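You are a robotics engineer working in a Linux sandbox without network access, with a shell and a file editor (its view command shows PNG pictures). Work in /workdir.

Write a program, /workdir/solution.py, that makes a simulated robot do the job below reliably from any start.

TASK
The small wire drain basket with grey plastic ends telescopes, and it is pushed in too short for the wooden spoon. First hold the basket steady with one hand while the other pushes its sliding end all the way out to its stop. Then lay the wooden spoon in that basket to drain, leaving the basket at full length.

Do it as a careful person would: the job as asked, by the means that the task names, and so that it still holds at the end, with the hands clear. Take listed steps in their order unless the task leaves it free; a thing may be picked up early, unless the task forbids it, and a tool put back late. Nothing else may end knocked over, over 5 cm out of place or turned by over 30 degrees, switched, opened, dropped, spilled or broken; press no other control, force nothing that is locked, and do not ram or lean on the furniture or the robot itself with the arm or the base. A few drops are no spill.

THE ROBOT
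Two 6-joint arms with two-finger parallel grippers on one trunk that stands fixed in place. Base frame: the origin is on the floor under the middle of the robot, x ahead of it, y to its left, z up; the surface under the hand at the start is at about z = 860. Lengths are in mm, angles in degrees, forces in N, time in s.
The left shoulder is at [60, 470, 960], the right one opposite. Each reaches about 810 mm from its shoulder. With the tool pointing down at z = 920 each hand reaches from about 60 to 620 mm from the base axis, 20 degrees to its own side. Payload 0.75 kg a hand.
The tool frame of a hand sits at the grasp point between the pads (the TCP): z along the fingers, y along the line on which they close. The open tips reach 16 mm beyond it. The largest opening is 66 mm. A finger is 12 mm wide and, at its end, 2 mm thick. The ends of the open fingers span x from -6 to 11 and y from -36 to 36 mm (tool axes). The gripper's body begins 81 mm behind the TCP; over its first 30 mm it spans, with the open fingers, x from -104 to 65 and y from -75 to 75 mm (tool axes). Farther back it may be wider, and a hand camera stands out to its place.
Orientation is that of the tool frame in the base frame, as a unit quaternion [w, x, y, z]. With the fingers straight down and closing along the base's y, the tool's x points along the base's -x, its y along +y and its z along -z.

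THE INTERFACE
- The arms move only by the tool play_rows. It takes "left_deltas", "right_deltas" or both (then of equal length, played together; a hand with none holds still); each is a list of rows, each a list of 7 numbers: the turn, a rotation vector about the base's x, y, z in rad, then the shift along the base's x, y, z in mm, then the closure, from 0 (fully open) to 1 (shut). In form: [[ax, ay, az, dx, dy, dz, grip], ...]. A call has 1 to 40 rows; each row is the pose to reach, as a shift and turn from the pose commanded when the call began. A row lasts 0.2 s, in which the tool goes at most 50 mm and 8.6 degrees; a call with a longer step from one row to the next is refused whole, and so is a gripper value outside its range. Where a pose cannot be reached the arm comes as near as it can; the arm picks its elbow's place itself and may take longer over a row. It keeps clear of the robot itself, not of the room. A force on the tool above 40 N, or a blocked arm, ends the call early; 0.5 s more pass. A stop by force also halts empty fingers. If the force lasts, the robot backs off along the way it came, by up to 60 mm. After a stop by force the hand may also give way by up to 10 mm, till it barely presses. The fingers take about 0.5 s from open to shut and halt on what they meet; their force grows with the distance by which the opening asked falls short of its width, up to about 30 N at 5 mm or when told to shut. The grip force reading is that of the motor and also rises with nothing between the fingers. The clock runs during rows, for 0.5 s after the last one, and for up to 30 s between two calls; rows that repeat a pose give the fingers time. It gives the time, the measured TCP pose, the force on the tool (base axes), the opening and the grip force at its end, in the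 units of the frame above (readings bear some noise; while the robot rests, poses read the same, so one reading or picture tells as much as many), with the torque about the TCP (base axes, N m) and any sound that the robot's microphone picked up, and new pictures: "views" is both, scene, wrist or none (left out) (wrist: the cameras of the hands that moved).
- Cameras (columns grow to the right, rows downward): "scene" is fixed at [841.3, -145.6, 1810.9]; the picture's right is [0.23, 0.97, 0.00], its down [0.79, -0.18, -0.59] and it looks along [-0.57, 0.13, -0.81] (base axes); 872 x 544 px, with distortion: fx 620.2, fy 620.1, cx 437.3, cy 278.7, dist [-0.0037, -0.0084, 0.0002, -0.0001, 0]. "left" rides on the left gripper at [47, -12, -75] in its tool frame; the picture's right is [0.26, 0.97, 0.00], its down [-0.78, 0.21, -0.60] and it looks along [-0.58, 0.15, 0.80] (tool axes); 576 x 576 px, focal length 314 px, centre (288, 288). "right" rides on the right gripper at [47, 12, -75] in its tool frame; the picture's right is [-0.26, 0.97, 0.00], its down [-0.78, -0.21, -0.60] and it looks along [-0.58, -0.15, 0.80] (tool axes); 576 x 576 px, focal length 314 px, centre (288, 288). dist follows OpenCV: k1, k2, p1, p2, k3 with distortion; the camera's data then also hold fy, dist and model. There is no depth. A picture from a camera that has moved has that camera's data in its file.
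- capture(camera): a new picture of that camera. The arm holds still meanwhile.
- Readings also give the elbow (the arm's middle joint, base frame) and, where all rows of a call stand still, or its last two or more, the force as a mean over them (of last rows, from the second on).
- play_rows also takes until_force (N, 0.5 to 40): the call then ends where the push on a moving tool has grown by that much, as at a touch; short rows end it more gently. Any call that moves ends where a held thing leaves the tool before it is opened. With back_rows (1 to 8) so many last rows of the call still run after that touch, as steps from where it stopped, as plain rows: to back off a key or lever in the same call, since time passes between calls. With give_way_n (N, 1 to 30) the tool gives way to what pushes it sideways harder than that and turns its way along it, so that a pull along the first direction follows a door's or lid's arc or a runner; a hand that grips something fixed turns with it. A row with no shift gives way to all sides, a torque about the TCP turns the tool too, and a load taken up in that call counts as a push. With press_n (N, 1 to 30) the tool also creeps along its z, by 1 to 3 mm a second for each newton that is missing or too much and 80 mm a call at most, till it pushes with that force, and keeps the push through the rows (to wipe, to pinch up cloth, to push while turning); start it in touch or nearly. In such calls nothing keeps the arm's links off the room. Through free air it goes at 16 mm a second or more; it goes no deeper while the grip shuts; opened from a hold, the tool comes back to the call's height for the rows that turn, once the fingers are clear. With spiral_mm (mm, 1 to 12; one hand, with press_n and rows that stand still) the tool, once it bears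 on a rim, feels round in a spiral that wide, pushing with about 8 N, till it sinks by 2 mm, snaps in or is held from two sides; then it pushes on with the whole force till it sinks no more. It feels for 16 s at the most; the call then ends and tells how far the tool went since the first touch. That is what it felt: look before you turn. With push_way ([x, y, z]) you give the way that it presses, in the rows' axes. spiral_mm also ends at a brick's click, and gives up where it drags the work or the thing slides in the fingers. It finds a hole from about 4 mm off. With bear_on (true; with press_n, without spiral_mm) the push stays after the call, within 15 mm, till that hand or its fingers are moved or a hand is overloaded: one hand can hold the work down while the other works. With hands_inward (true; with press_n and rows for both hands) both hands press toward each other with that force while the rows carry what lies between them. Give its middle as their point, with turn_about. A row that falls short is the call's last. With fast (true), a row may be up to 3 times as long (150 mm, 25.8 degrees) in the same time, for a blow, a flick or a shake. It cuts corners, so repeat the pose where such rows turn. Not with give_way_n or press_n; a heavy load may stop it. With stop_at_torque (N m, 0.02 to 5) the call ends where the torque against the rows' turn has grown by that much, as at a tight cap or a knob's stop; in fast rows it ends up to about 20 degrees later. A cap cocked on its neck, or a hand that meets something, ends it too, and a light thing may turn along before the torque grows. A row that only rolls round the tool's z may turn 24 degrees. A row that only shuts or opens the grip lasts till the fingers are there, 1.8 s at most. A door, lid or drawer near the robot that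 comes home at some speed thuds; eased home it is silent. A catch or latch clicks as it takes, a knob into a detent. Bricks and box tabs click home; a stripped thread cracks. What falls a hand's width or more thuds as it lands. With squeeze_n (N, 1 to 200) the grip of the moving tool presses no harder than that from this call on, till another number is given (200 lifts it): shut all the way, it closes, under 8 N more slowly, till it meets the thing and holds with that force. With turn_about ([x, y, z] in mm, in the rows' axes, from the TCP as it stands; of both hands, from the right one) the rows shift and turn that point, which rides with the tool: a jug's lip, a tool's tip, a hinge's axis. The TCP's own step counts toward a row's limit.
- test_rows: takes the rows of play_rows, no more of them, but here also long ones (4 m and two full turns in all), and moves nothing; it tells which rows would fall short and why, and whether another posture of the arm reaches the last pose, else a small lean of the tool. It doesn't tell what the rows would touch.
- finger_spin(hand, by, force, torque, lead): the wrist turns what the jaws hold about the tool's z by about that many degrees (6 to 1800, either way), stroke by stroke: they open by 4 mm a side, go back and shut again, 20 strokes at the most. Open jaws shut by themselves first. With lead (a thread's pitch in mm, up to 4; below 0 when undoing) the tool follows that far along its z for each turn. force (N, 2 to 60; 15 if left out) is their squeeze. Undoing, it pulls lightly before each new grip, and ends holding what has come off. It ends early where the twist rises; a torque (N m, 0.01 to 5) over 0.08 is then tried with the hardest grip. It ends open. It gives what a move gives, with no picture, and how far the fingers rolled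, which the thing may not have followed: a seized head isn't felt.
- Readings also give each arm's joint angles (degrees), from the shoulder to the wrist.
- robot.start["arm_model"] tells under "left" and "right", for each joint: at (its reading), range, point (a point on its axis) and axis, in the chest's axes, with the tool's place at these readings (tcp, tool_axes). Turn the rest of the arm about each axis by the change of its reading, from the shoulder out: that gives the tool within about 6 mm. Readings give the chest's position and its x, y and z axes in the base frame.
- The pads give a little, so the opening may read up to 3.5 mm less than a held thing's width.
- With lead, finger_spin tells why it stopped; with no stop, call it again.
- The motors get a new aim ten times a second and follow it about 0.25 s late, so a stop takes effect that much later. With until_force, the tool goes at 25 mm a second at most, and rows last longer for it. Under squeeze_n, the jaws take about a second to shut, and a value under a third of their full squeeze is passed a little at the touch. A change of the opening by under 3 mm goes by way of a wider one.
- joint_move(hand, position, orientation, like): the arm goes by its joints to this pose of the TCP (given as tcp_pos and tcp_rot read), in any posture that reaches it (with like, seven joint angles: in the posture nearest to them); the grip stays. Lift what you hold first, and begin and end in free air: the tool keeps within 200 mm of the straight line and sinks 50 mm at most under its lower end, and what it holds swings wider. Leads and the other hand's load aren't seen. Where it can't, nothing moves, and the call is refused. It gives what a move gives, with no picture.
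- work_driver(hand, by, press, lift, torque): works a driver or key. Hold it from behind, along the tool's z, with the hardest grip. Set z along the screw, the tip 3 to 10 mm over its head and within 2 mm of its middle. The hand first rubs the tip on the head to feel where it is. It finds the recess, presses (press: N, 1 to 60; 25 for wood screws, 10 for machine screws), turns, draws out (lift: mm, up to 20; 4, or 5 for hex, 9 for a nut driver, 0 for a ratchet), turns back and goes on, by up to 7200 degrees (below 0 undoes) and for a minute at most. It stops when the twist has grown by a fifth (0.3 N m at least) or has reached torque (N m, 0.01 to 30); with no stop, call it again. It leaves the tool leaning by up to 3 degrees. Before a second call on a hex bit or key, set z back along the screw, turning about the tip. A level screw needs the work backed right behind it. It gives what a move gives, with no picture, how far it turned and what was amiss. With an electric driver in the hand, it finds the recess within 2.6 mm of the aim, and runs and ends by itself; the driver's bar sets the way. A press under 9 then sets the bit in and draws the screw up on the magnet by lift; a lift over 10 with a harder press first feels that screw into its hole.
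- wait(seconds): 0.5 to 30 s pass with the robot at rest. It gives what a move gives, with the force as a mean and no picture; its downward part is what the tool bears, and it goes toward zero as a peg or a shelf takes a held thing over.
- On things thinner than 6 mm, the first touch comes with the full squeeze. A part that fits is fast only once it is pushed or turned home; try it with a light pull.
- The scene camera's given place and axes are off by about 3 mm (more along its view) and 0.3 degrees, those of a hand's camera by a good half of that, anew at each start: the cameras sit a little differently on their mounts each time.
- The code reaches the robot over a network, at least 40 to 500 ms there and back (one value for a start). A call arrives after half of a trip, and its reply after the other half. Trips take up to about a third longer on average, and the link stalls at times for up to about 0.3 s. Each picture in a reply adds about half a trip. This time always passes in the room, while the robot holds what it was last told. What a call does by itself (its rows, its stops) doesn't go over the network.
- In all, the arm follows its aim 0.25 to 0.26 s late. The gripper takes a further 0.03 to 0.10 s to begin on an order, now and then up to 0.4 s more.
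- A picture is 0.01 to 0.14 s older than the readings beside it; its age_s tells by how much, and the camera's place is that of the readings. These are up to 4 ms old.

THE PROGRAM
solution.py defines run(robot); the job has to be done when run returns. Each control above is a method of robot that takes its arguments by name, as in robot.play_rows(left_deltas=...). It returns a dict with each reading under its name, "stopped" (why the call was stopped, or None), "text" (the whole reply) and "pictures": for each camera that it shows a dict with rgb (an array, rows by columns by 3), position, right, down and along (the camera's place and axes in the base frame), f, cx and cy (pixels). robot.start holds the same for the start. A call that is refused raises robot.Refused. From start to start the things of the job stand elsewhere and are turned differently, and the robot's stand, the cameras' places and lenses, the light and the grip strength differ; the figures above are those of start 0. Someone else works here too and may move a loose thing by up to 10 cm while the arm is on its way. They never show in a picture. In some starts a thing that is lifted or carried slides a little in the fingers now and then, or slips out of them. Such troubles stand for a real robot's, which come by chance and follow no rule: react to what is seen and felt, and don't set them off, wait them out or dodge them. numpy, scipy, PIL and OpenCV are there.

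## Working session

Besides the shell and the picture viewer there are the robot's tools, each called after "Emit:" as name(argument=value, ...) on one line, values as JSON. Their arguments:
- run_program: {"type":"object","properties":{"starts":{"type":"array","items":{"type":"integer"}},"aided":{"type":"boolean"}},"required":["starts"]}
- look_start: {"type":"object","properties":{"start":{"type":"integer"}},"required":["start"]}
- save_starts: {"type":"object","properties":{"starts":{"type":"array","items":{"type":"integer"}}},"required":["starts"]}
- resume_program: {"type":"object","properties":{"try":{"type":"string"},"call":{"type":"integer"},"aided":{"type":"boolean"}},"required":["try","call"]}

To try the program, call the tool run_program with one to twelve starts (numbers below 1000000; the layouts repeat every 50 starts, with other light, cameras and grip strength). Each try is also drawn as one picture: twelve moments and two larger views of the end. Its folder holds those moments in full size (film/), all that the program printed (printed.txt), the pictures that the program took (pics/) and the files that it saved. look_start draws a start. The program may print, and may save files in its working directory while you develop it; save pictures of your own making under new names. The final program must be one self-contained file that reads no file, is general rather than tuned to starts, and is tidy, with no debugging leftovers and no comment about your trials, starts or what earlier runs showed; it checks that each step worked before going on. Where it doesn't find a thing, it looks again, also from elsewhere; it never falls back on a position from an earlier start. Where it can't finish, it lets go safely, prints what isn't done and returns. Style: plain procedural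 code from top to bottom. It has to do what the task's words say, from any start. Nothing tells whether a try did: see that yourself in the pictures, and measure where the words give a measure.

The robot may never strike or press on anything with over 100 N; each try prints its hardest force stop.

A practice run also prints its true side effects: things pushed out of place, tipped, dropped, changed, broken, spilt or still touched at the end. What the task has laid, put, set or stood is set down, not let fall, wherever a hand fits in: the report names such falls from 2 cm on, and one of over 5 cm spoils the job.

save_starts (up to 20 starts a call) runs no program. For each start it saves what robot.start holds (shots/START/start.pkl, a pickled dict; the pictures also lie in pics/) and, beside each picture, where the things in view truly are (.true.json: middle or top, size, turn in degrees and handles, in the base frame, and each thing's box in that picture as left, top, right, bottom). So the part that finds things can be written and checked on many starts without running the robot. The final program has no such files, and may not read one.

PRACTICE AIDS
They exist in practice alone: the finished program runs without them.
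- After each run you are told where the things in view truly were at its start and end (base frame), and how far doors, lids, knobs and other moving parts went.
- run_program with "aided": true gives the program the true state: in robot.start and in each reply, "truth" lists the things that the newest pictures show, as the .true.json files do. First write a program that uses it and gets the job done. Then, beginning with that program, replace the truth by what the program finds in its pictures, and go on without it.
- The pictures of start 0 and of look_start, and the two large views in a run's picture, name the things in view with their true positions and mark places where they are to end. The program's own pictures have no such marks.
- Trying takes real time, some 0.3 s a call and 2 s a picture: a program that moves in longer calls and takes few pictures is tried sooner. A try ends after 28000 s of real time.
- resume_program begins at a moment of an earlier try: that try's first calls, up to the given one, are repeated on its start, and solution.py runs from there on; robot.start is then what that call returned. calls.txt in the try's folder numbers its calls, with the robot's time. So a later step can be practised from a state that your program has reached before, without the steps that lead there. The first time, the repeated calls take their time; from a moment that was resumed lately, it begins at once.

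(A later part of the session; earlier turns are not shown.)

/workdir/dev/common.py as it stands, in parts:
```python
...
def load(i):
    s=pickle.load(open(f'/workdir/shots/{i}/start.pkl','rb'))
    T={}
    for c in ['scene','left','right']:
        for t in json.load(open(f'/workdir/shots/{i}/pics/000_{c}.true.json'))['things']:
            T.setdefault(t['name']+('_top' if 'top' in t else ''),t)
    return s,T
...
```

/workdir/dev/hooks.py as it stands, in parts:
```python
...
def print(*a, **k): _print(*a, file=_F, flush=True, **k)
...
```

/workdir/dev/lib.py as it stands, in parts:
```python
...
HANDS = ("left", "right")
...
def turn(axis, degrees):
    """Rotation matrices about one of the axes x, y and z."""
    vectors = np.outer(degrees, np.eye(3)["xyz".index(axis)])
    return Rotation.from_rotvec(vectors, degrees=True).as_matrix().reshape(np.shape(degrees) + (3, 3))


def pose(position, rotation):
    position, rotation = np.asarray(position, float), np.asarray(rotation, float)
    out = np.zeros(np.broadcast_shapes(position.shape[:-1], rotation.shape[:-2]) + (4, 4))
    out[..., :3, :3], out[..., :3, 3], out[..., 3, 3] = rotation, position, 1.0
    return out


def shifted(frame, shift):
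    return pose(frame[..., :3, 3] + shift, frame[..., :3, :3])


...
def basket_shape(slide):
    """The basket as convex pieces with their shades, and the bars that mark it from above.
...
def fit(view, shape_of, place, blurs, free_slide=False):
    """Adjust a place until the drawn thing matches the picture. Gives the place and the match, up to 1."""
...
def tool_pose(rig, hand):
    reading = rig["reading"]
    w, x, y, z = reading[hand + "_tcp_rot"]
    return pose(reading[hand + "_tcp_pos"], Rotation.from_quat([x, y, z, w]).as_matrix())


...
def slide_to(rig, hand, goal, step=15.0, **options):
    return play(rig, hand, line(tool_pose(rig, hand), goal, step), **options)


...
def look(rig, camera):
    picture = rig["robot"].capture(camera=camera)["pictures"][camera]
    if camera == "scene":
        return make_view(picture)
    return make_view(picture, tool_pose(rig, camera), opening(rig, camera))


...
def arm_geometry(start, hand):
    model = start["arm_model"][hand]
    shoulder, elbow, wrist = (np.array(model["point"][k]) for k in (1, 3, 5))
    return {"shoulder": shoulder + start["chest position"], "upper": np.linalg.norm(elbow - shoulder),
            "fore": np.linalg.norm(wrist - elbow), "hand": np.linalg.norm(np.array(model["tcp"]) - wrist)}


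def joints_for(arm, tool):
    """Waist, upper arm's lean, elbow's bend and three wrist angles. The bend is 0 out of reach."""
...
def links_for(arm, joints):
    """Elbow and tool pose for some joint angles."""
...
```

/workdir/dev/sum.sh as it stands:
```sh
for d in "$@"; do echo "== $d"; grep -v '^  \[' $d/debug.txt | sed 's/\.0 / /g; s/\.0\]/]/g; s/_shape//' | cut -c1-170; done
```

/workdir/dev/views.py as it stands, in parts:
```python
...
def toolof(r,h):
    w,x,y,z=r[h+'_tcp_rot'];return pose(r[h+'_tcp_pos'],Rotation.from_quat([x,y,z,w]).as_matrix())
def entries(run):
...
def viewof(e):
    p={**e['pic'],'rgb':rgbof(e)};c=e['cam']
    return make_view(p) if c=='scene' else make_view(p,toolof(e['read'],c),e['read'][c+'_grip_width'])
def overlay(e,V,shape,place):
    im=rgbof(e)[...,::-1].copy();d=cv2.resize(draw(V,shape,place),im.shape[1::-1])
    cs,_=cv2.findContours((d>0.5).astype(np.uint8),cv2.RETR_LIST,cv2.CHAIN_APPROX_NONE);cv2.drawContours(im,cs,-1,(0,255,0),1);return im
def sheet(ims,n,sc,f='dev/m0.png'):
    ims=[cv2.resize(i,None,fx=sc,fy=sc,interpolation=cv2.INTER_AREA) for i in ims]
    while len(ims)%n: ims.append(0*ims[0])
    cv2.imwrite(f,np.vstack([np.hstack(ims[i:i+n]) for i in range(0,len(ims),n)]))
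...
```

View /workdir/dev/m0.png

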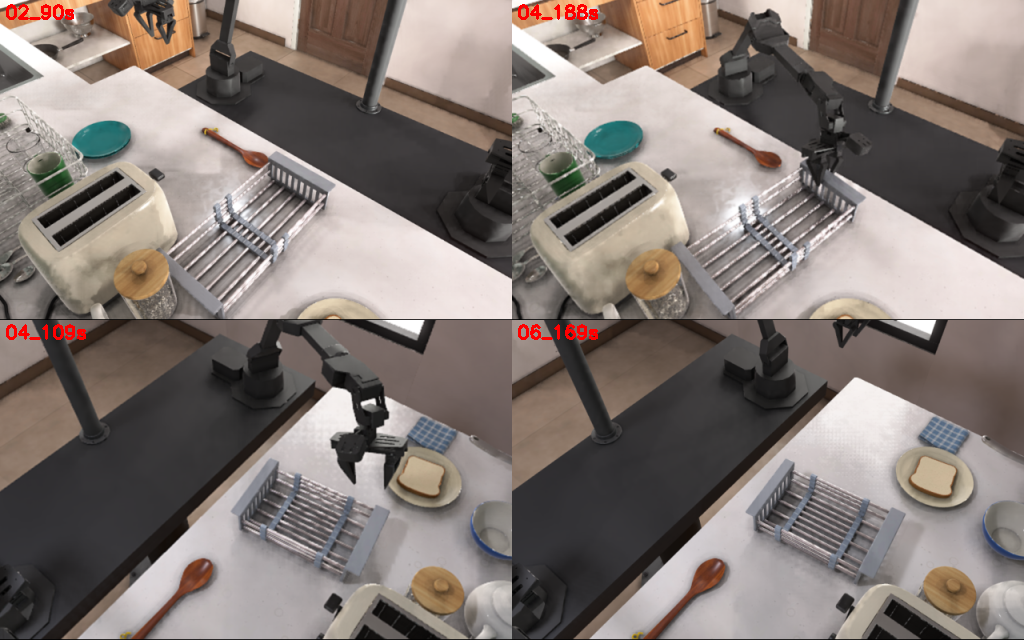

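```bash
cd /workdir; f(){ sed 's/\.0 / /g; s/\.0\]/]/g; s/_shape//; s/  */ /g' | cut -c1-150; }; grep -n -B14 -A6 'push -8.95' runs/008_start2/debug.txt | cut -d- -f2- | f; echo; grep -B9 -A5 'push 1.41' runs/008_start2/debug.txt | f | tail -12;  echo; grep -A7 'basket_shape \[506.3' runs/008_start15/debug.txt | f
```

```text
locate right basket [394 109.7 -7.2 101.1 -3.7 2.1 -0.1] 0.84 
 [64] t=150 r n=5 d=[ 13 12 -35] pos=[291.8, 94.8, 927.5] F=[ -9 -22 -2] w=66 
 [65] t=152.3 r n=2 d=[0 0 0] pos=[292.5, 96.3, 927.6] F=[ -5 -14 -1] w=30.8 {'squeeze_n': 20} 
 [66] t=159.9 l n=34 d=[ 213 -340 -87] pos=[509.7, 134.0, 1042] F=[-3 3 4] w=65.8 
 [67] t=160.8 l n=1 d=[ 0 -3 5] pos=[509.0, 131.4, 1043.6] F=[-13 12 -5] w=65.8 
locate left basket [400.7 113.8 -11.5 101.1 0.3 6.8 -1.7] 0.85 | B397,103,-7,101 S295,-188,869,-90,0
 [69] t=164 l n=3 d=[ 56 -20 -44] pos=[562.2, 109.3, 998.3] F=[-16 13 -3] w=65.8 
 [70] t=165.1 l n=2 d=[-2 2 21] pos=[564.8, 109.5, 1000] F=[12 -9 -1] w=65.8 
locate left basket [403 120.7 -11.7 101.1 -1.6 6 -1.4] 0.81 
 [72] t=167.7 l n=2 d=[0 0 0] pos=[564.3, 108.7, 1000.6] F=[ 2 -2 -6] w=26.1 
 [73] t=171.2 l n=14 d=[ 69 -37 -87] pos=[629.8, 73.2, 931] F=[-23 16 -2] w=26.1 
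 [74] t=172.7 l n=4 d=[20 -4 1] pos=[649.9, 69.7, 931.1] F=[-27 18 -3] w=26.1 
 [75] t=173.6 l n=1 d=[1 0 1] pos=[650.4, 69.4, 931.1] F=[-28 20 -2] w=26 
 [76] t=174.8 l n=3 d=[ 6 -1 1] pos=[654.2, 65.7, 931.2] F=[-32 22 -3] w=26 
8.95 0.62 5.18 | B402,101,-7,101 S295,-188,869,-90,0
 [77] t=176.5 l n=5 d=[-20 2 37] pos=[640.3, 71.5, 943.2] F=[ 29 -20 -1] w=25.8 
 [78] t=178.6 l n=7 d=[-53 28 46] pos=[588.5, 98.5, 994.9] F=[ 21 -16 0] w=25.8 
 [79] t=179.9 l n=2 d=[0 0 0] pos=[588.1, 98.5, 994.9] F=[ 17 -12 -2] w=66.2 
 [80] t=187.7 l n=35 d=[-290 372 108] pos=[301.3, 468.0, 1129.7] F=[13 -2 9] w=66.2 
 [81] t=188.7 l n=2 d=[ 3 2 -1] pos=[298.9, 471.6, 1129.5] F=[ -5 -2 -10] w=66.2 
 [82] t=190.4 r n=2 d=[0 0 0] pos=[295.8, 96.2, 927.3] F=[1 3 3] w=65.7 

 [30] t=66 l n=3 d=[6 4 2] pos=[659.4, 58.6, 926] F=[-34 18 -1] w=25.4 
 push -9.37 4.30 4.80 | B410,60,0,89 S295,-188,869,-90,0
 [31] t=67.2 l n=3 d=[6 3 3] pos=[665.5, 61.0, 926.5] F=[-35 18 -3] w=25.4 
 push -3.39 5.99 4.79 | B410,61,0,96 S295,-188,869,-90,0
 [32] t=69 l n=3 d=[5 2 1] pos=[670.3, 63.1, 926.9] F=[ 8 -6 3] w=26.1 stopped in row 3 (left hand): the force on the tool passed its limit at 40 N (t
 TEXT stopped in row 3 (left hand): the force on the tool passed its limit at 40 N (the readings are from after the stop); the commanded pose is now t
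 push 1.41 4.80 4.68 | B410,62,1,101 S295,-188,869,-90,0
 [33] t=70.7 l n=5 d=[-20 -1 38] pos=[652.1, 61.9, 945.2] F=[ 28 -20 -2] w=26.1 
 [34] t=73 l n=8 d=[-65 35 42] pos=[590.2, 95.8, 996.7] F=[ 19 -15 0] w=26.1 
 [35] t=74.3 l n=2 d=[0 0 0] pos=[589.5, 95.3, 996.9] F=[ 14 -10 -3] w=65.8 
 [36] t=79.2 l n=21 d=[-291 375 106] pos=[300.8, 469.7, 1131] F=[ 9 -1 4] w=65.8 
 [37] t=80.1 l n=1 d=[ 1 0 -1] pos=[300.7, 469.8, 1130] F=[12 -2 10] w=65.8 

locate left basket [506.3 102.6 186.8 0 5.1 3.7 -5.8] 0.84 
 [58] t=119.8 l n=5 d=[ 14 -13 -33] pos=[609.2, 142.9, 936] F=[-20 15 -2] w=66.1 
 [59] t=121.7 l n=2 d=[0 0 0] pos=[608.9, 141.9, 936.1] F=[-17 12 0] w=45.6 {'squeeze_n': 20} 
 [60] t=123 l n=2 d=[0 0 0] pos=[609.0, 141.8, 936.1] F=[-16 10 -2] w=65.7 
 [61] t=125 l n=7 d=[-39 14 77] pos=[576.0, 154.4, 993] F=[ 22 -13 1] w=65.7 
 [62] t=129.5 l n=19 d=[-277 315 114] pos=[298.5, 470.0, 1132.8] F=[13 0 8] w=65.7 
 [63] t=130.6 l n=2 d=[ 6 0 -7] pos=[299.7, 470.3, 1131.3] F=[1 1 6] w=65.7 
find_basket [517.3 109.7 187.6 0 0 0 0] 0.83 | B520,112,-172,-0 S349,-244,869,-90,0
```

```bash
cd /workdir; for s in 19 26; do sh dev/sum.sh runs/008_start$s | grep -v '^find_spoon' | cut -c1-125 | head -44; done
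```

```text
== runs/008_start19
find_basket [414.2 97.2 -31.9 0.7 0 0 0] 0.76  | B411,96,-32,-0 S285,-213,869,-44,0
extend left 4.87 0 0 
locate left basket [407 85.4 -35.2 0.7 -7.7 -1.5 -2.2] 0.87 
locate left basket [408.4 85.4 -35.3 0.7 -5.7 -1.8 -1.6] 0.84 
locate left basket [407.8 85.3 -35.3 0.7 -4.5 -1.5 -1.4] 0.80 
locate right basket [421.5 93.3 -33.5 0.7 -4.2 2 3.3] 0.85  | B413,95,-32,-0 S285,-213,869,-44,0
locate right basket [419.2 93.2 -33.6 0.7 -4.1 2.1 3] 0.80 
      TEXT stopped in row 13 (right hand): the force on the tool passed its limit at 40 N (the readings are from after the st
  push -50.28 3.43 1.36  | B416,97,-31,68 S285,-213,869,-44,0
  push -44.63 5.65 1.36 
  push -43.05 1.58 1.30 
  push -43.27 -0.22 1.30 
  push -43.07 0.19 1.30 
  push -42.88 0.19 1.33 
  push -42.07 0.80 1.55 
  push -42.05 0.03 1.61  | B416,97,-31,69 S285,-213,869,-44,0
      TEXT stopped in row 7 (right hand): the force on the tool passed its limit at 40 N (the readings are from after the sto
find_basket [539.2 28.5 -29.6 0.7 0 0 0] 0.43  | B416,98,-30,77 S285,-213,869,-44,0
find_basket [418.7 99.6 -29.7 77.3 0 0 0] 0.75 
extend left 5.94 26 30 
locate left basket [410.3 88.3 -32.2 77.3 -4.6 -0.5 -2.8] 0.86 
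locate left basket [411.3 88.7 -32.4 77.3 -3.8 -0.6 -2.6] 0.84 
locate left basket [411.8 89.8 -32.4 77.3 -3.5 -1.6 -2.6] 0.80 
locate right basket [388.3 97.5 -30.5 77.3 -4.2 2.6 2.3] 0.83  | B384,100,-29,77 S285,-213,869,-44,0
locate right basket [387 97.7 -30.4 77.3 -3.8 2.8 2.1] 0.79  | B383,100,-29,77 S285,-213,869,-44,0
  push -4.05 7.51 0.65  | B383,99,-30,107 S285,-213,869,-44,0
  push -2.05 2.00 0.65  | B383,99,-30,109 S285,-213,869,-44,0
      TEXT stopped in row 4 (right hand): the force on the tool passed its limit at 40 N (the readings are from after the sto
find_basket [385.1 100 -30.3 109.5 0 0 0] 0.74  | B382,98,-30,110 S285,-213,869,-44,0
move right 3.71 False [-20 0 16] [0 0 -1] [288.9 -120 860] 
locate right spoon [279.9 -208.6 -46.2 0 -2.9 -0 0.4] 0.86 
locate right spoon [281.2 -210.9 -46.4 0 -2.7 0.3 0.9] 0.80 
locate right spoon [282.4 -212.2 -46.8 0 -4.1 0.3 1.3] 0.74 
  touch [0.9 0.7 15] [2.8 2 7] 
  touch [-0.2 0.5 9.5] [1.8 1.1 6.5] 
  touch [-0.2 -0.4 5.8] [1.9 4.1 7.1] 
  touch [0.7 0.3 4.3] [1.6 1.9 20.9] 
      TEXT stopped in row 1 (right hand): the force on the tool passed its limit at 40 N (the readings are from after the sto
gripped 42.10  | B382,98,-30,110 S283,-214,869,-44,0
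released 
find_basket [385.1 100.1 -30.3 109.5 0 0 0] 0.74 
move right 3.68 False [-20 0 16] [0 0 -1] [287.7 -120 860] 
locate right spoon [278.3 -210.7 -45.8 0 -3.1 0.3 0.3] 0.86 
== runs/008_start26
find_basket [481.6 99.9 127.4 0.6 0 0 0] 0.65  | B476,100,128,-0 S333,-238,869,-102,0
extend right 1.16 0 0 
locate right basket [480.3 100.1 124.8 0.6 -4.1 5.2 0.6] 0.85 
locate right basket [435.7 60.5 111.7 0.6 0 4.2 3.1] 0.79  | B427,56,115,0 S333,-238,869,-102,0
  again [435.7 60.5 111.7 0.6 0 4.2 3.1] 0.79 
find_basket [433.3 56 114.6 0.8 0 0 0] 0.71 
extend right 0.57 0 0 
locate right basket [431.9 57.2 111.6 0.8 -3.2 4.5 1.1] 0.82 
locate right basket [433.2 57.8 111.2 0.8 -0.6 4.4 1.4] 0.79 
locate right basket [434 58.7 111 0.8 0.8 4 1.5] 0.75 
locate left basket [445 67.7 115.4 0.8 -0.6 -0.3 -2.3] 0.80  | B427,57,115,-0 S333,-238,869,-102,0
locate left basket [428.5 59.1 115.3 0.8 -2 -0.3 -2.5] 0.81 
locate left basket [443 67.3 114.9 0.8 -2.9 -0.6 -3.2] 0.73 
locate left basket [428.2 58.7 115.3 0.8 -1.8 -0.2 -2.6] 0.81 
locate left basket [443.2 67 114.9 0.8 -2.8 -0.4 -3.2] 0.72 
locate left basket [428.4 59.1 115.3 0.8 -1.9 -0.3 -2.5] 0.81 
find_basket [433.4 57.4 114.7 0.2 0 0 0] 0.71  | B427,58,115,-0 S333,-238,869,-102,0
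extend right 0.57 0 0 
locate right basket [432.8 58.6 111.7 0.2 -3.4 4.6 1.4] 0.83 
locate right basket [433.4 59.2 111.2 0.2 -0.6 4.4 1.5] 0.80 
locate right basket [433.6 59.6 111.1 0.2 0.3 4.3 1.5] 0.75 
locate left basket [446.1 67.1 115.5 0.2 -0.1 -0.1 -2.1] 0.80  | B428,57,115,-1 S333,-238,869,-102,0
locate left basket [428.9 58.6 115.4 0.2 -2 -0.3 -2.6] 0.81 
locate left basket [443.5 67.1 115 0.2 -3.2 -0.7 -3.3] 0.73 
locate left basket [429.8 59 115.4 0.2 -2.1 -0.5 -2.1] 0.80 
locate left basket [443.6 67.4 115.1 0.2 -3 -0.7 -3.3] 0.73 
locate left basket [429.6 59 115.3 0.2 -2.1 -0.5 -2.3] 0.80 
find_basket [434.1 57 114.9 -0.6 0 0 0] 0.71 
extend right 0.57 0 0 
locate right basket [433.8 58.4 112 -0.6 -4 4.7 1.6] 0.83 
locate right basket [434.1 58.8 111.4 -0.6 -0.6 4.4 1.4] 0.79 
locate right basket [434.2 59.4 111.2 -0.6 0.1 4.3 1.6] 0.75 
locate left basket [447.5 68.3 115.8 -0.6 0.9 0.3 -1.7] 0.80  | B428,59,115,-1 S333,-238,869,-102,0
locate left basket [429.6 60.2 115.7 -0.6 -0.9 0.1 -2.5] 0.81 
locate left basket [444.7 68.1 115.2 -0.6 -0.9 -0 -2.8] 0.73 
locate left basket [429.7 60.9 115.7 -0.6 -1.2 -0.1 -2.5] 0.81 
locate left basket [444.5 68.7 115.3 -0.6 -1.3 -0.1 -3] 0.73 
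locate left basket [429.1 61 115.7 -0.6 -1.4 0 -2.8] 0.82 
find_basket [434.7 59.5 115 -0.9 0 0 0] 0.71  | B429,60,115,-1 S333,-238,869,-102,0
extend right 0.57 0 0 
locate right basket [433.8 60.7 112.1 -0.9 -3.9 4.6 1.5] 0.83 
locate right basket [434.6 60.9 111.7 -0.9 -1 4.5 1.6] 0.80 
locate right basket [435.3 62.3 111.5 -0.9 0.7 4.2 1.7] 0.75 
```

```bash
cd /workdir; f(){ sed 's/\.0 / /g; s/\.0\]/]/g; s/_shape//; s/  */ /g' | cut -c1-150; }; grep -m1 'TEXT stopped' runs/008_start19/debug.txt; grep -A14 -m1 'basket_shape \[445.0' runs/008_start26/debug.txt | f; grep -o 'B[0-9]*,[-0-9]*,[-0-9]*' runs/008_start15/debug.txt | uniq | tr '\n' ' '; cat > dev/t3.py <<'E'
from views import *
import re
# force reading against bend, from the logged calls
rows=[]
for run in sorted(glob.glob('runs/00[78]_*')):
    E=entries(run);s,_=load(0);arm={h:arm_geometry(s,h) for h in HANDS};best=[]
    for e in E:
        if e['cam']=='scene':continue
        q=e['read'][e['cam']+'_joint angles'] if e['cam']+'_joint angles' in e['read'] else None
    break
print([k for k in E[3]['read']])
E
python dev/t3.py; head -c 1500 runs/008_start19/calls.txt
```

```text
      TEXT stopped in row 13 (right hand): the force on the tool passed its limit at 40 N (the readings are from after the stop); the commanded pose is now the measured one
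locate left basket [445 67.7 115.4 0.8 -0.6 -0.3 -2.3] 0.80 | B427,57,115,-0 S333,-238,869,-102,0
 [34] t=74.5 l n=3 d=[ 13 21 -28] pos=[381.1, 180.7, 982.8] F=[ 13 -15 2] w=66.4 
 [35] t=75.3 l n=1 d=[-1 2 3] pos=[381.2, 182.8, 986] F=[ 14 -15 2] w=66.4 
locate left basket [428.5 59.1 115.3 0.8 -2 -0.3 -2.5] 0.81 
 [37] t=77.7 l n=1 d=[-18 -11 -2] pos=[364.3, 174.4, 984.6] F=[ 12 -15 4] w=66.4 
 [38] t=78.7 l n=2 d=[ 2 -2 -9] pos=[363.2, 174.6, 986.3] F=[-9 10 -6] w=66.4 
locate left basket [443 67.3 114.9 0.8 -2.9 -0.6 -3.2] 0.73 
 [40] t=81 l n=1 d=[18 7 -2] pos=[378.7, 181.6, 986.9] F=[-8 8 -1] w=66.4 
 [41] t=81.8 l n=1 d=[-1 3 -6] pos=[381.0, 181.6, 984.5] F=[ 0 -1 5] w=66.4 
locate left basket [428.2 58.7 115.3 0.8 -1.8 -0.2 -2.6] 0.81 
 [43] t=84.5 l n=2 d=[-21 -8 13] pos=[363.7, 174.2, 981] F=[ 13 -14 -1] w=66.4 
 [44] t=85.3 l n=1 d=[ 3 -1 7] pos=[362.6, 173.7, 984] F=[ 1 -1 -8] w=66.4 
locate left basket [443.2 67 114.9 0.8 -2.8 -0.4 -3.2] 0.72 
 [46] t=87.6 l n=2 d=[ 19 7 -12] pos=[379.1, 182.1, 988.1] F=[-11 10 -3] w=66.4 
 [47] t=88.4 l n=1 d=[-1 2 -7] pos=[381.3, 182.2, 984.4] F=[-3 2 3] w=66.4 
B511,55,176 B517,112,-172 B520,112,-172 B525,112,-173 B531,113,-174 B537,114,-175 B543,115,-176 B546,117,-176 B547,119,-175 ['time', 'left_tcp_pos', 'left_tcp_rot', 'left_force', 'left_wrist_torque', 'left_grip_width', 'left_finger_force', 'left_joint angles', 'left_elbow', 'right_tcp_pos', 'right_tcp_rot', 'right_force', 'right_wrist_torque', 'right_grip_width', 'right_finger_force', 'right_joint angles', 'right_elbow']
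1 4.5 s play_rows
2 5.4 s play_rows
3 9.2 s play_rows
4 10.1 s play_rows
5 10.3 s capture
6 14.0 s capture
7 22.7 s play_rows
8 23.7 s play_rows
9 23.9 s capture
10 26.5 s play_rows
11 27.6 s play_rows
12 28.5 s play_rows
13 28.7 s capture
14 31.1 s play_rows
15 32.1 s play_rows
16 32.4 s capture
17 35.4 s play_rows
18 37.7 s play_rows
19 43.9 s play_rows
20 44.8 s play_rows
21 45.1 s capture
22 47.7 s play_rows
23 48.8 s play_rows
24 49.0 s capture
25 51.6 s play_rows
26 54.7 s play_rows
27 57.6 s play_rows
28 60.8 s play_rows
29 62.7 s play_rows
30 64.4 s play_rows
31 65.8 s play_rows
32 67.1 s play_rows
33 68.5 s play_rows
34 69.9 s play_rows
35 71.4 s play_rows
36 73.0 s play_rows
37 74.7 s play_rows
38 76.6 s play_rows
39 78.2 s play_rows
40 84.7 s play_rows
41 86.0 s play_rows
42 87.4 s play_rows
43 89.7 s play_rows
44 95.1 s play_rows
45 96.1 s play_rows
46 96.3 s capture
47 109.9 s capture
48 116.5 s play_rows
49 117.5 s play_rows
50 117.7 s capture
51 120.7 s play_rows
52 121.8 s play_rows
53 122.1 s capture
54 124.1 s play_rows
55 125.2 s play_rows
56 125.5 s capture
57 128.2 s play_rows
58 130.6 s play_rows
59 133.1 s play_rows
60 134.1 s play_rows
61 140.8 s play_rows
62 142.0 s play_rows
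63 142.2 s capture
64 145.4 s play_rows
65 146.3 s play_rows
66 146.6 s capture
67 149.2 s play_rows
68 152.4 s play_rows
69 154.2 s play_rows
70 155.9 s play_rows
71 157.3 s play_rows
72 158.6 s play_rows
73 160.2 s play_rows
74 162.3 s play_rows
75 163.6 s play_rows
76 170.2 s 
```

```bash
cd /workdir; cat > dev/t3.py <<'E'
from views import *
s,_=load(0);arm={h:arm_geometry(s,h) for h in HANDS}
for run in sorted(glob.glob('runs/00[78]_*')):
    E=entries(run);o=run
    for h in HANDS:
        R=[]
        for e in E:
            if e['cam']!=h:continue
            r=e['read'];t=toolof(r,h);q=joints_for(arm[h],t);el,_=links_for(arm[h],q);F=np.array(r[h+'_force']);T=np.array(r[h+'_wrist_torque'])
            ax=turn('z',q[0])[:,1]
            tq=[(np.cross((t[:3,3]-p)/1000,F)+T)@a for p,a in ((arm[h]['shoulder'],[0,0,1]),(arm[h]['shoulder'],ax),(el,ax))]
            R.append(tq)
        R=np.array(R)
        if len(R):o+=f' {h[0]} {R.min(0).round(1)} {R.max(0).round(1)}'
    print(o)
E
python dev/t3.py; grep -B3 -m1 'TEXT stopped' runs/008_start19/debug.txt | cut -c1-110; python - <<'E'
import sys; sys.path.insert(0,'/workdir/dev')
from views import *
s,_=load(0);arm={h:arm_geometry(s,h) for h in HANDS}
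for run,h,P in (('runs/008_start19','right',None),('runs/008_start2','left',[670,63,927])):
    e=[e for e in entries(run) if e['cam']==h and e['kind']=='basket'][1];t=toolof(e['read'],h)
    for P in ([P] if P else [[575,10,915],[590,0,915]]):print(joints_for(arm[h],pose(P,t[:3,:3])).round())
E
```

```text
runs/007_start0 l [-1.6 -2.7 -7.3] [1.2 4.3 7.6] r [-1.1 -1.6 -4. ] [-0.1  1.7  5.6]
runs/007_start23 l [-0.5 -2.  -5.1] [0.4 3.6 6.7] r [-0.8 -2.5 -7. ] [1.2 3.3 6.4]
runs/008_start15 l [-0.7 -3.7 -6.7] [1.9 4.1 6.6] r [-0.6 -2.3 -3.9] [0.1 3.6 1.9]
runs/008_start19 l [-0.7 -2.2 -6.1] [0.4 3.4 6.5] r [-1.6 -2.2 -5.1] [1.5 5.7 6.3]
runs/008_start2 l [-1.7 -2.6 -3.8] [1.5 2.8 5.8] r [-2.  -3.9 -7.2] [2.1 4.  7.3]
runs/008_start22 l [-0.9 -2.5 -5.9] [1.4 3.5 6.8] r [-1.1 -1.1 -1.8] [1.9 4.1 3.9]
runs/008_start26 l [-1.4 -2.4 -5.2] [0.6 3.2 5. ] r [-0.9 -3.5 -6.7] [0.8 4.2 6.9]
runs/008_start36 l [-0.8 -2.5 -3.2] [1.1 4.9 7.9] r [-1.9  1.   3.8] [-0.8  3.   6.5]
  [26] t=54.7 r n=12 d=[ 34  61 -63] pos=[523.4, 24.5, 916.3] F=[-18 -17   0] w=0.1  
  [27] t=57.6 r n=11 d=[ 52 -36   0] pos=[563.3, 1.9, 916.7] F=[-26 -13   0] w=0.1  
  [28] t=60.8 r n=13 d=[ 61 -46  -1] pos=[592.8, -9.4, 917.3] F=[16 10  3] w=0.1  stopped in row 13 (right han
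      TEXT stopped in row 13 (right hand): the force on the tool passed its limit at 40 N (the readings are fr
[ 38.  62.  39.  28.  36. 147.]
[ 37.  63.  36.  29.  39. 146.]
[-35.  65.  33.  12.  29. -25.]
```

```bash
cd /workdir; cat > dev/t3.py <<'E'
from views import *
s,_=load(0);arm={h:arm_geometry(s,h) for h in HANDS};R=[]
for run in sorted(glob.glob('runs/00[78]_*')):
    for e in entries(run):
        h=e['cam']
        if h=='scene':continue
        r=e['read'];t=toolof(r,h);q=joints_for(arm[h],t);el,_=links_for(arm[h],q);F=np.array(r[h+'_force']);T=np.array(r[h+'_wrist_torque'])
        ax=turn('z',q[0])[:,1];sh=arm[h]['shoulder'];wr=t[:3,3]-200*t[:3,2]
        d=(t[:3,3]-sh)/np.linalg.norm(t[:3,3]-sh);dw=(wr-sh)/np.linalg.norm(wr-sh)
        R.append([q[2],np.linalg.norm(np.cross(el-sh,d)),np.linalg.norm(np.cross(el-sh,dw)),F@d,F@np.cross(d,ax),T@ax,*[(np.cross((t[:3,3]-p)/1000,F)+T)@ax for p in (sh,el,wr)]])
R=np.array(R);print(len(R));R=R[np.argsort(-np.abs(R[:,3]))]
print(R[:6].round(1))
for lo,hi in ((20,40),(40,50),(50,60),(60,80),(80,130)):
    S=R[(R[:,0]>lo)&(R[:,0]<=hi)];print(lo,hi,len(S),S[:2].round(1))
E
python dev/t3.py
```

```text
199
[[ 20.9 149.   54.9 -34.9  -8.4  -0.3   4.9   7.9   6.9]
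 [ 33.2 179.9  86.5  33.1   5.5   0.4  -2.4  -7.   -5.8]
 [ 35.5 186.5  92.1  31.7   5.5   0.5  -2.7  -7.3  -6. ]
 [ 28.6 169.7  74.6 -31.1  -7.9  -0.4   4.2   7.5   5.9]
 [ 29.8 172.2  77.7 -30.7  -7.9  -0.4   4.3   7.6   5.9]
 [ 40.8 197.8 105.5  30.5   4.1   0.5  -1.9  -7.   -5.7]]
20 40 16 [[ 20.9 149.   54.9 -34.9  -8.4  -0.3   4.9   7.9   6.9]
 [ 33.2 179.9  86.5  33.1   5.5   0.4  -2.4  -7.   -5.8]]
40 50 57 [[ 40.8 197.8 105.5  30.5   4.1   0.5  -1.9  -7.   -5.7]
 [ 47.4 208.7 121.5  29.2   3.1   0.3  -1.5  -6.9  -5.3]]
50 60 32 [[ 54.7 220.2 139.1  27.3   1.4   0.4  -0.5  -6.2  -4.5]
 [ 57.3 220.5 145.   26.2   0.4   0.5   0.2  -5.5  -3.9]]
60 80 49 [[ 63.6 225.6 159.5 -22.2  -2.9  -0.4   1.4   5.8   3.2]
 [ 61.2 242.4 154.  -21.8  -5.3  -0.4   2.4   6.7   4.1]]
80 130 45 [[ 80.3 260.7 195.2 -18.   -2.2  -0.3   0.9   5.3   2.6]
 [ 85.2 284.7 204.8  17.6   2.2   0.4  -0.5  -5.2  -3.1]]
```

```bash
cd /workdir; awk '/^  \[/{c=$1} /\| B/{print c, $(NF-1)}' runs/008_start15/debug.txt | uniq -f1 | tr '\n' ' '; cp solution.py /tmp/sol_keep.py; cat > solution.py <<'E'
def run(robot):
    robot.wait(seconds=0.5)
E
grep -n 'B543' -B4 runs/008_start15/debug.txt | head -8 | cut -c1-100; cat runs/008_start15/printed.txt | tail -5 | cut -c1-300
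```

```text
[4] B511,55,176,-0 [42] B517,112,-172,0 [63] B520,112,-172,-0 [81] B525,112,-173,-0 [101] B531,113,-174,0 [120] B537,114,-175,0 [137] B543,115,-176,0 [155] B546,117,-176,0 [173] B547,119,-175,0 151-  [134] t=259.4 l n=2 d=[0 0 0] pos=[633.5, 140.2, 938.0] F=[-23  16  -3] w=66.3  
152-  [135] t=261.5 l n=7 d=[-46   7  77] pos=[592.2, 146.4, 993.0] F=[ 22 -15   1] w=66.3  
153-  [136] t=266.6 l n=22 d=[-294  323  112] pos=[300.4, 473.1, 1131.4] F=[13 -1  7] w=66.3  
154-  [137] t=267.4 l n=1 d=[ 1 -3 -1] pos=[299.8, 469.7, 1129.6] F=[11  1  7] w=66.3  
155:find_basket [540.7 112.7 184.4 0.2 0.0 0.0 0.0] 0.83  | B543,115,-176,0 S349,-244,869,-90,0
```

Emit:
resume_program(try="runs/008_start15", call=137)

```text
start 15: the program ran to its end; ended at 267 s after 1 calls; force stops 0; side effects: drain basket was pushed out of place; picture: runs/009_start15/film.png
truly, at the start (base frame, mm): drain basket middle [511.0, 55.0, 900.0], turned 176.0 degrees; drain basket sliding end middle [412.0, 62.0, 894.0], slid to -0.0 (shut 0.0, open 110.0); wooden spoon middle [326.0, -164.0, 869.0], turned -90.0 degrees; drain basket top [469.0, 58.0, 871.0], turned 176.0 degrees; toaster browning dial middle [652.0, -110.0, 898.0], turned to 100.0 degrees (shut 0.0, open 250.0)
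truly, at the end (base frame, mm): drain basket middle [543.0, 114.0, 900.0], turned -176.0 degrees; drain basket sliding end middle [444.0, 107.0, 894.0], slid to -0.3 (shut 0.0, open 110.0); wooden spoon middle [349.0, -244.0, 869.0], turned -90.0 degrees; drain basket top [501.0, 111.0, 871.0], turned -176.0 degrees; small plate middle [597.0, -450.0, 876.0], turned -160.0 degrees; small plate middle [598.0, -450.0, 870.0], turned 180.0 degrees; dishcloth middle [584.0, 581.0, 863.0]; slice of bread middle [630.0, 416.0, 873.0]; bread plate middle [630.0, 415.0, 870.0], turned 180.0 degrees
truly, parts that move: drain basket sliding end slides from 0 (shut) to 110 (open) mm: -0 at the start, -0.3 to -0 on the way, -0.3 at the end; toaster browning dial turns from 0 (shut) to 250 (open) degrees: 100 at the start, 100 to 100 on the way, 100 at the end; tea drawer slides from 0 (shut) to 420 (open) mm: 0 at the start, 0 to 0 on the way, 0 at the end; toaster cancel button slides from 0 (shut) to 2 (open) mm: -0 at the start, -0 to -0 on the way, -0 at the end; toaster lever slides from 0 (shut) to 76 (open) mm: -0 at the start, -0 to -0 on the way, -0 at the end; cup drawer slides from 0 (shut) to 420 (open) mm: 0 at the start, 0 to 0 on the way, 0 at the end; cutlery drawer slides from 0 (shut) to 420 (open) mm: 0 at the start, 0 to 0 on the way, 0 at the end
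```

Emit:
resume_program(try="runs/008_start15", call=42)

```text
start 15: the program ran to its end; ended at 82 s after 1 calls; force stops 0; side effects: none; picture: runs/010_start15/film.png
truly, at the start (base frame, mm): drain basket middle [511.0, 55.0, 900.0], turned 176.0 degrees; drain basket sliding end middle [412.0, 62.0, 894.0], slid to -0.0 (shut 0.0, open 110.0); wooden spoon middle [326.0, -164.0, 869.0], turned -90.0 degrees; drain basket top [469.0, 58.0, 871.0], turned 176.0 degrees; toaster browning dial middle [652.0, -110.0, 898.0], turned to 100.0 degrees (shut 0.0, open 250.0)
truly, at the end (base frame, mm): drain basket middle [517.0, 112.0, 900.0], turned -172.0 degrees; drain basket sliding end middle [419.0, 98.0, 894.0], slid to 0.0 (shut 0.0, open 110.0); wooden spoon middle [349.0, -244.0, 869.0], turned -90.0 degrees; drain basket top [475.0, 106.0, 871.0], turned -172.0 degrees; rice jar lid middle [785.0, 75.0, 1002.0], turned 180.0 degrees; rice jar middle [785.0, 75.0, 925.0], turned -90.0 degrees; toaster browning dial middle [652.0, -110.0, 898.0], turned to 100.0 degrees (shut 0.0, open 250.0); toaster lever middle [761.0, -80.0, 986.0], slid to -0.0 (shut 0.0, open 76.0); toaster middle [792.0, -80.0, 955.0], turned -90.0 degrees; slice of bread middle [630.0, 416.0, 873.0]; bread plate middle [630.0, 415.0, 870.0], turned 180.0 degrees; teapot lid middle [919.0, 147.0, 989.0], turned -105.0 degrees; teapot middle [920.0, 150.0, 919.0], turned -105.0 degrees; cereal bowl middle [850.0, 350.0, 894.0], turned -180.0 degrees; tea drawer middle [477.0, -70.0, 691.0], slid to 0.0 (shut 0.0, open 420.0); small plate middle [597.0, -450.0, 876.0], turned -160.0 degrees
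truly, parts that move: drain basket sliding end slides from 0 (shut) to 110 (open) mm: -0 at the start, -0 to -0 on the way, 0 at the end; toaster browning dial turns from 0 (shut) to 250 (open) degrees: 100 at the start, 100 to 100 on the way, 100 at the end; tea drawer slides from 0 (shut) to 420 (open) mm: 0 at the start, 0 to 0 on the way, 0 at the end; toaster cancel button slides from 0 (shut) to 2 (open) mm: -0 at the start, -0 to -0 on the way, -0 at the end; toaster lever slides from 0 (shut) to 76 (open) mm: -0 at the start, -0 to -0 on the way, -0 at the end; cup drawer slides from 0 (shut) to 420 (open) mm: 0 at the start, 0 to 0 on the way, 0 at the end; cutlery drawer slides from 0 (shut) to 420 (open) mm: 0 at the start, 0 to 0 on the way, 0 at the end
```

```bash
cd /workdir; f(){ sed 's/\.0 / /g; s/\.0\]/]/g; s/_shape//; s/  */ /g' | cut -c1-150; }; grep -B7 -A1 -m1 'B517,112' runs/008_start15/debug.txt | f; cat > dev/t1.py <<'E'
from views import *
E=[e for e in entries('runs/008_start15') if e['kind']=='basket']
ims=[]
for e in E[:2]+E[4:5]:
    V=viewof(e);ims.append(overlay(e,V,basket_shape(0),e['place']))
sheet(ims,3,.8)
E
python dev/t1.py
```

```text
find_spoon [351.3 -242.9 -89.9 0 0 0 0] 0.85 
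extend left 5.48 0 0 
 [38] t=77.1 l n=20 d=[ 260 -326 -88] pos=[555.1, 145.3, 1042.8] F=[-2 2 4] w=66.1 
 [39] t=78.2 l n=2 d=[-3 4 22] pos=[554.0, 145.5, 1042.3] F=[-2 0 -6] w=66.1 
locate left basket [500.4 52.1 174.4 0 1.1 1.5 -4.9] 0.83 
 [41] t=80.8 l n=3 d=[ 24 -25 -65] pos=[577.5, 124.4, 1000.5] F=[ 3 -1 6] w=66.1 
 [42] t=81.8 l n=2 d=[-4 1 23] pos=[575.6, 124.3, 995.8] F=[ 22 -14 2] w=66.1 
locate left basket [522.1 62.3 187.7 0 2.2 3.8 -0.5] 0.54 | B517,112,-172,0 S349,-244,869,-90,0
 again [505.9 103.3 -173.7 0 4.2 2.9 -5.6] 0.87 
```

View /workdir/dev/m0.png

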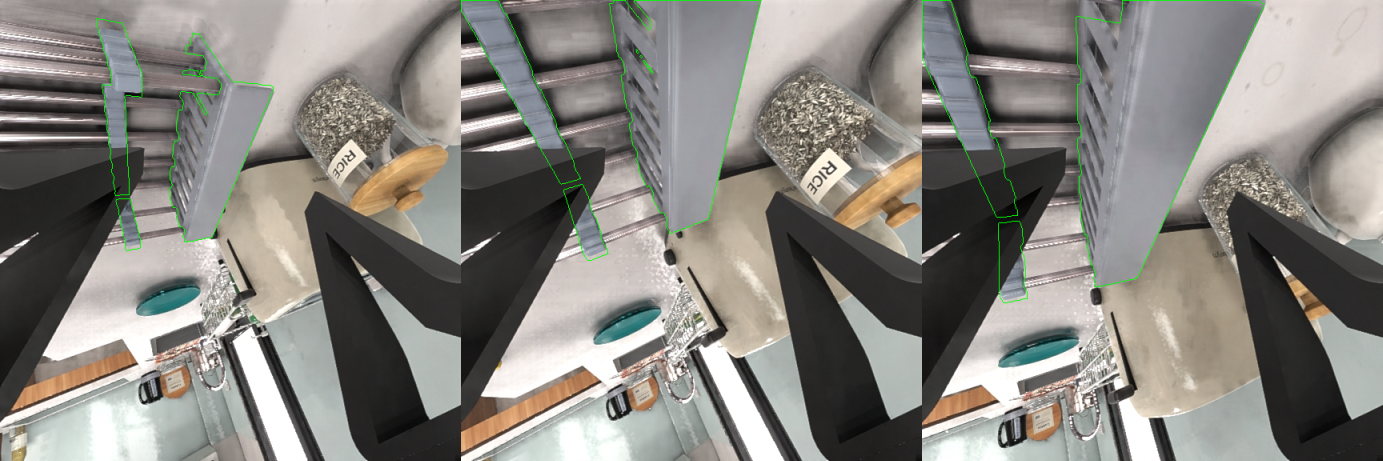

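Emit:
resume_program(try="runs/008_start15", call=101)

```text
start 15: the program ran to its end; ended at 202 s after 1 calls; force stops 0; side effects: none; picture: runs/011_start15/film.png
truly, at the start (base frame, mm): drain basket middle [511.0, 55.0, 900.0], turned 176.0 degrees; drain basket sliding end middle [412.0, 62.0, 894.0], slid to -0.0 (shut 0.0, open 110.0); wooden spoon middle [326.0, -164.0, 869.0], turned -90.0 degrees; drain basket top [469.0, 58.0, 871.0], turned 176.0 degrees; toaster browning dial middle [652.0, -110.0, 898.0], turned to 100.0 degrees (shut 0.0, open 250.0)
truly, at the end (base frame, mm): drain basket middle [531.0, 113.0, 900.0], turned -174.0 degrees; drain basket sliding end middle [432.0, 103.0, 894.0], slid to -0.2 (shut 0.0, open 110.0); wooden spoon middle [349.0, -244.0, 869.0], turned -90.0 degrees; drain basket top [489.0, 109.0, 871.0], turned -174.0 degrees; small plate middle [597.0, -450.0, 876.0], turned -160.0 degrees; small plate middle [598.0, -450.0, 870.0], turned 180.0 degrees; dishcloth middle [584.0, 581.0, 863.0]; slice of bread middle [630.0, 416.0, 873.0]; bread plate middle [630.0, 415.0, 870.0], turned 180.0 degrees
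truly, parts that move: drain basket sliding end slides from 0 (shut) to 110 (open) mm: -0 at the start, -0.2 to -0 on the way, -0.2 at the end; toaster browning dial turns from 0 (shut) to 250 (open) degrees: 100 at the start, 100 to 100 on the way, 100 at the end; toaster lever slides from 0 (shut) to 76 (open) mm: -0 at the start, -0 to -0 on the way, -0 at the end
```

```bash
cd /workdir; cat > dev/exp3.py <<'E'
def run(robot):
    arm={"shoulder":np.array([59.9,469.9,959.7]),"upper":305.8,"fore":300.0,"hand":199.8}
    rig={"robot":robot,"reading":robot.start,"senses":{h:np.ones(6) for h in HANDS},"closure":{h:0.0 for h in HANDS},"arm":{"left":arm}}
    h='left';base=tool_pose(rig,h);place=np.array([428.5,59.1,115.3,0.8,-2,-.3,-2.5]);t=np.array([.67,.74,0]);b0=place.copy()
    for step in (20,10,6,4,2):
        o=[]
        for d in (-18,0,18,0,-18,0):
            slide_to(rig,h,shifted(base,d*t),step)
            place,m=fit(look(rig,h),basket_shape,place,(10,5,2))
            o.append(f"{(tool_pose(rig,h)-base)[:3,3]@t:.0f}:{(place-b0)[:2]@t[:2]:.0f}")
        print(step,*o)
E
cat dev/lib.py dev/exp3.py > solution.py
```

```text
(no output)
```

Emit:
resume_program(try="runs/008_start26", call=35)

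```text
start 26: the program ran to its end; ended at 159 s after 60 calls; force stops 0; side effects: drain basket is still touched; picture: runs/012_start26/film.png
truly, at the start (base frame, mm): drain basket middle [476.0, 100.0, 900.0], turned 128.0 degrees; drain basket sliding end middle [415.0, 179.0, 894.0], slid to -0.0 (shut 0.0, open 110.0); wooden spoon middle [333.0, -238.0, 869.0], turned -102.0 degrees; drain basket top [450.0, 134.0, 871.0], turned 128.0 degrees; slice of bread middle [630.0, 416.0, 873.0]; bread plate middle [630.0, 415.0, 870.0], turned 180.0 degrees; small plate middle [597.0, -450.0, 876.0], turned -160.0 degrees; small plate middle [598.0, -450.0, 870.0], turned 180.0 degrees; dishcloth middle [584.0, 581.0, 863.0]
truly, at the end (base frame, mm): drain basket middle [427.0, 58.0, 900.0], turned 115.0 degrees; drain basket sliding end middle [386.0, 147.0, 894.0], slid to -0.5 (shut 0.0, open 110.0); wooden spoon middle [333.0, -238.0, 869.0], turned -102.0 degrees; drain basket top [409.0, 96.0, 871.0], turned 115.0 degrees; toaster cancel button middle [655.0, -50.0, 898.0], slid to -0.0 (shut 0.0, open 2.0); toaster browning dial middle [652.0, -110.0, 898.0], turned to 100.0 degrees (shut 0.0, open 250.0); toaster lever middle [761.0, -80.0, 986.0], slid to -0.0 (shut 0.0, open 76.0); toaster middle [792.0, -80.0, 955.0], turned -90.0 degrees; mug middle [760.0, -225.0, 907.0], turned 0.0 degrees; rice jar middle [785.0, 75.0, 925.0], turned -90.0 degrees; slice of bread middle [630.0, 416.0, 873.0]; bread plate middle [630.0, 415.0, 870.0], turned 180.0 degrees; rice jar lid middle [785.0, 75.0, 1002.0], turned 180.0 degrees
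truly, parts that move: drain basket sliding end slides from 0 (shut) to 110 (open) mm: -0 at the start, -0.5 to -0 on the way, -0.5 at the end; toaster browning dial turns from 0 (shut) to 250 (open) degrees: 100 at the start, 100 to 100 on the way, 100 at the end; toaster lever slides from 0 (shut) to 76 (open) mm: -0 at the start, -0 to -0 on the way, -0 at the end; toaster cancel button slides from 0 (shut) to 2 (open) mm: -0 at the start, -0 to -0 on the way, -0 at the end
20 -17:15 -0:0 18:-2 1:-0 -18:15 -1:-0
10 -17:16 -1:0 18:-2 1:0 -18:15 -1:0
6 -17:15 -0:0 18:-2 -0:1 -17:15 -1:0
4 -18:16 -1:1 19:-2 0:1 -18:15 -1:0
2 -17:16 -1:1 18:-1 0:1 -17:16 -2:1
```

```bash
cd /workdir; cat runs/012_start26/printed.txt | cut -c1-200
```

```text
20 -17:15 -0:0 18:-2 1:-0 -18:15 -1:-0
10 -17:16 -1:0 18:-2 1:0 -18:15 -1:0
6 -17:15 -0:0 18:-2 -0:1 -17:15 -1:0
4 -18:16 -1:1 19:-2 0:1 -18:15 -1:0
2 -17:16 -1:1 18:-1 0:1 -17:16 -2:1
```

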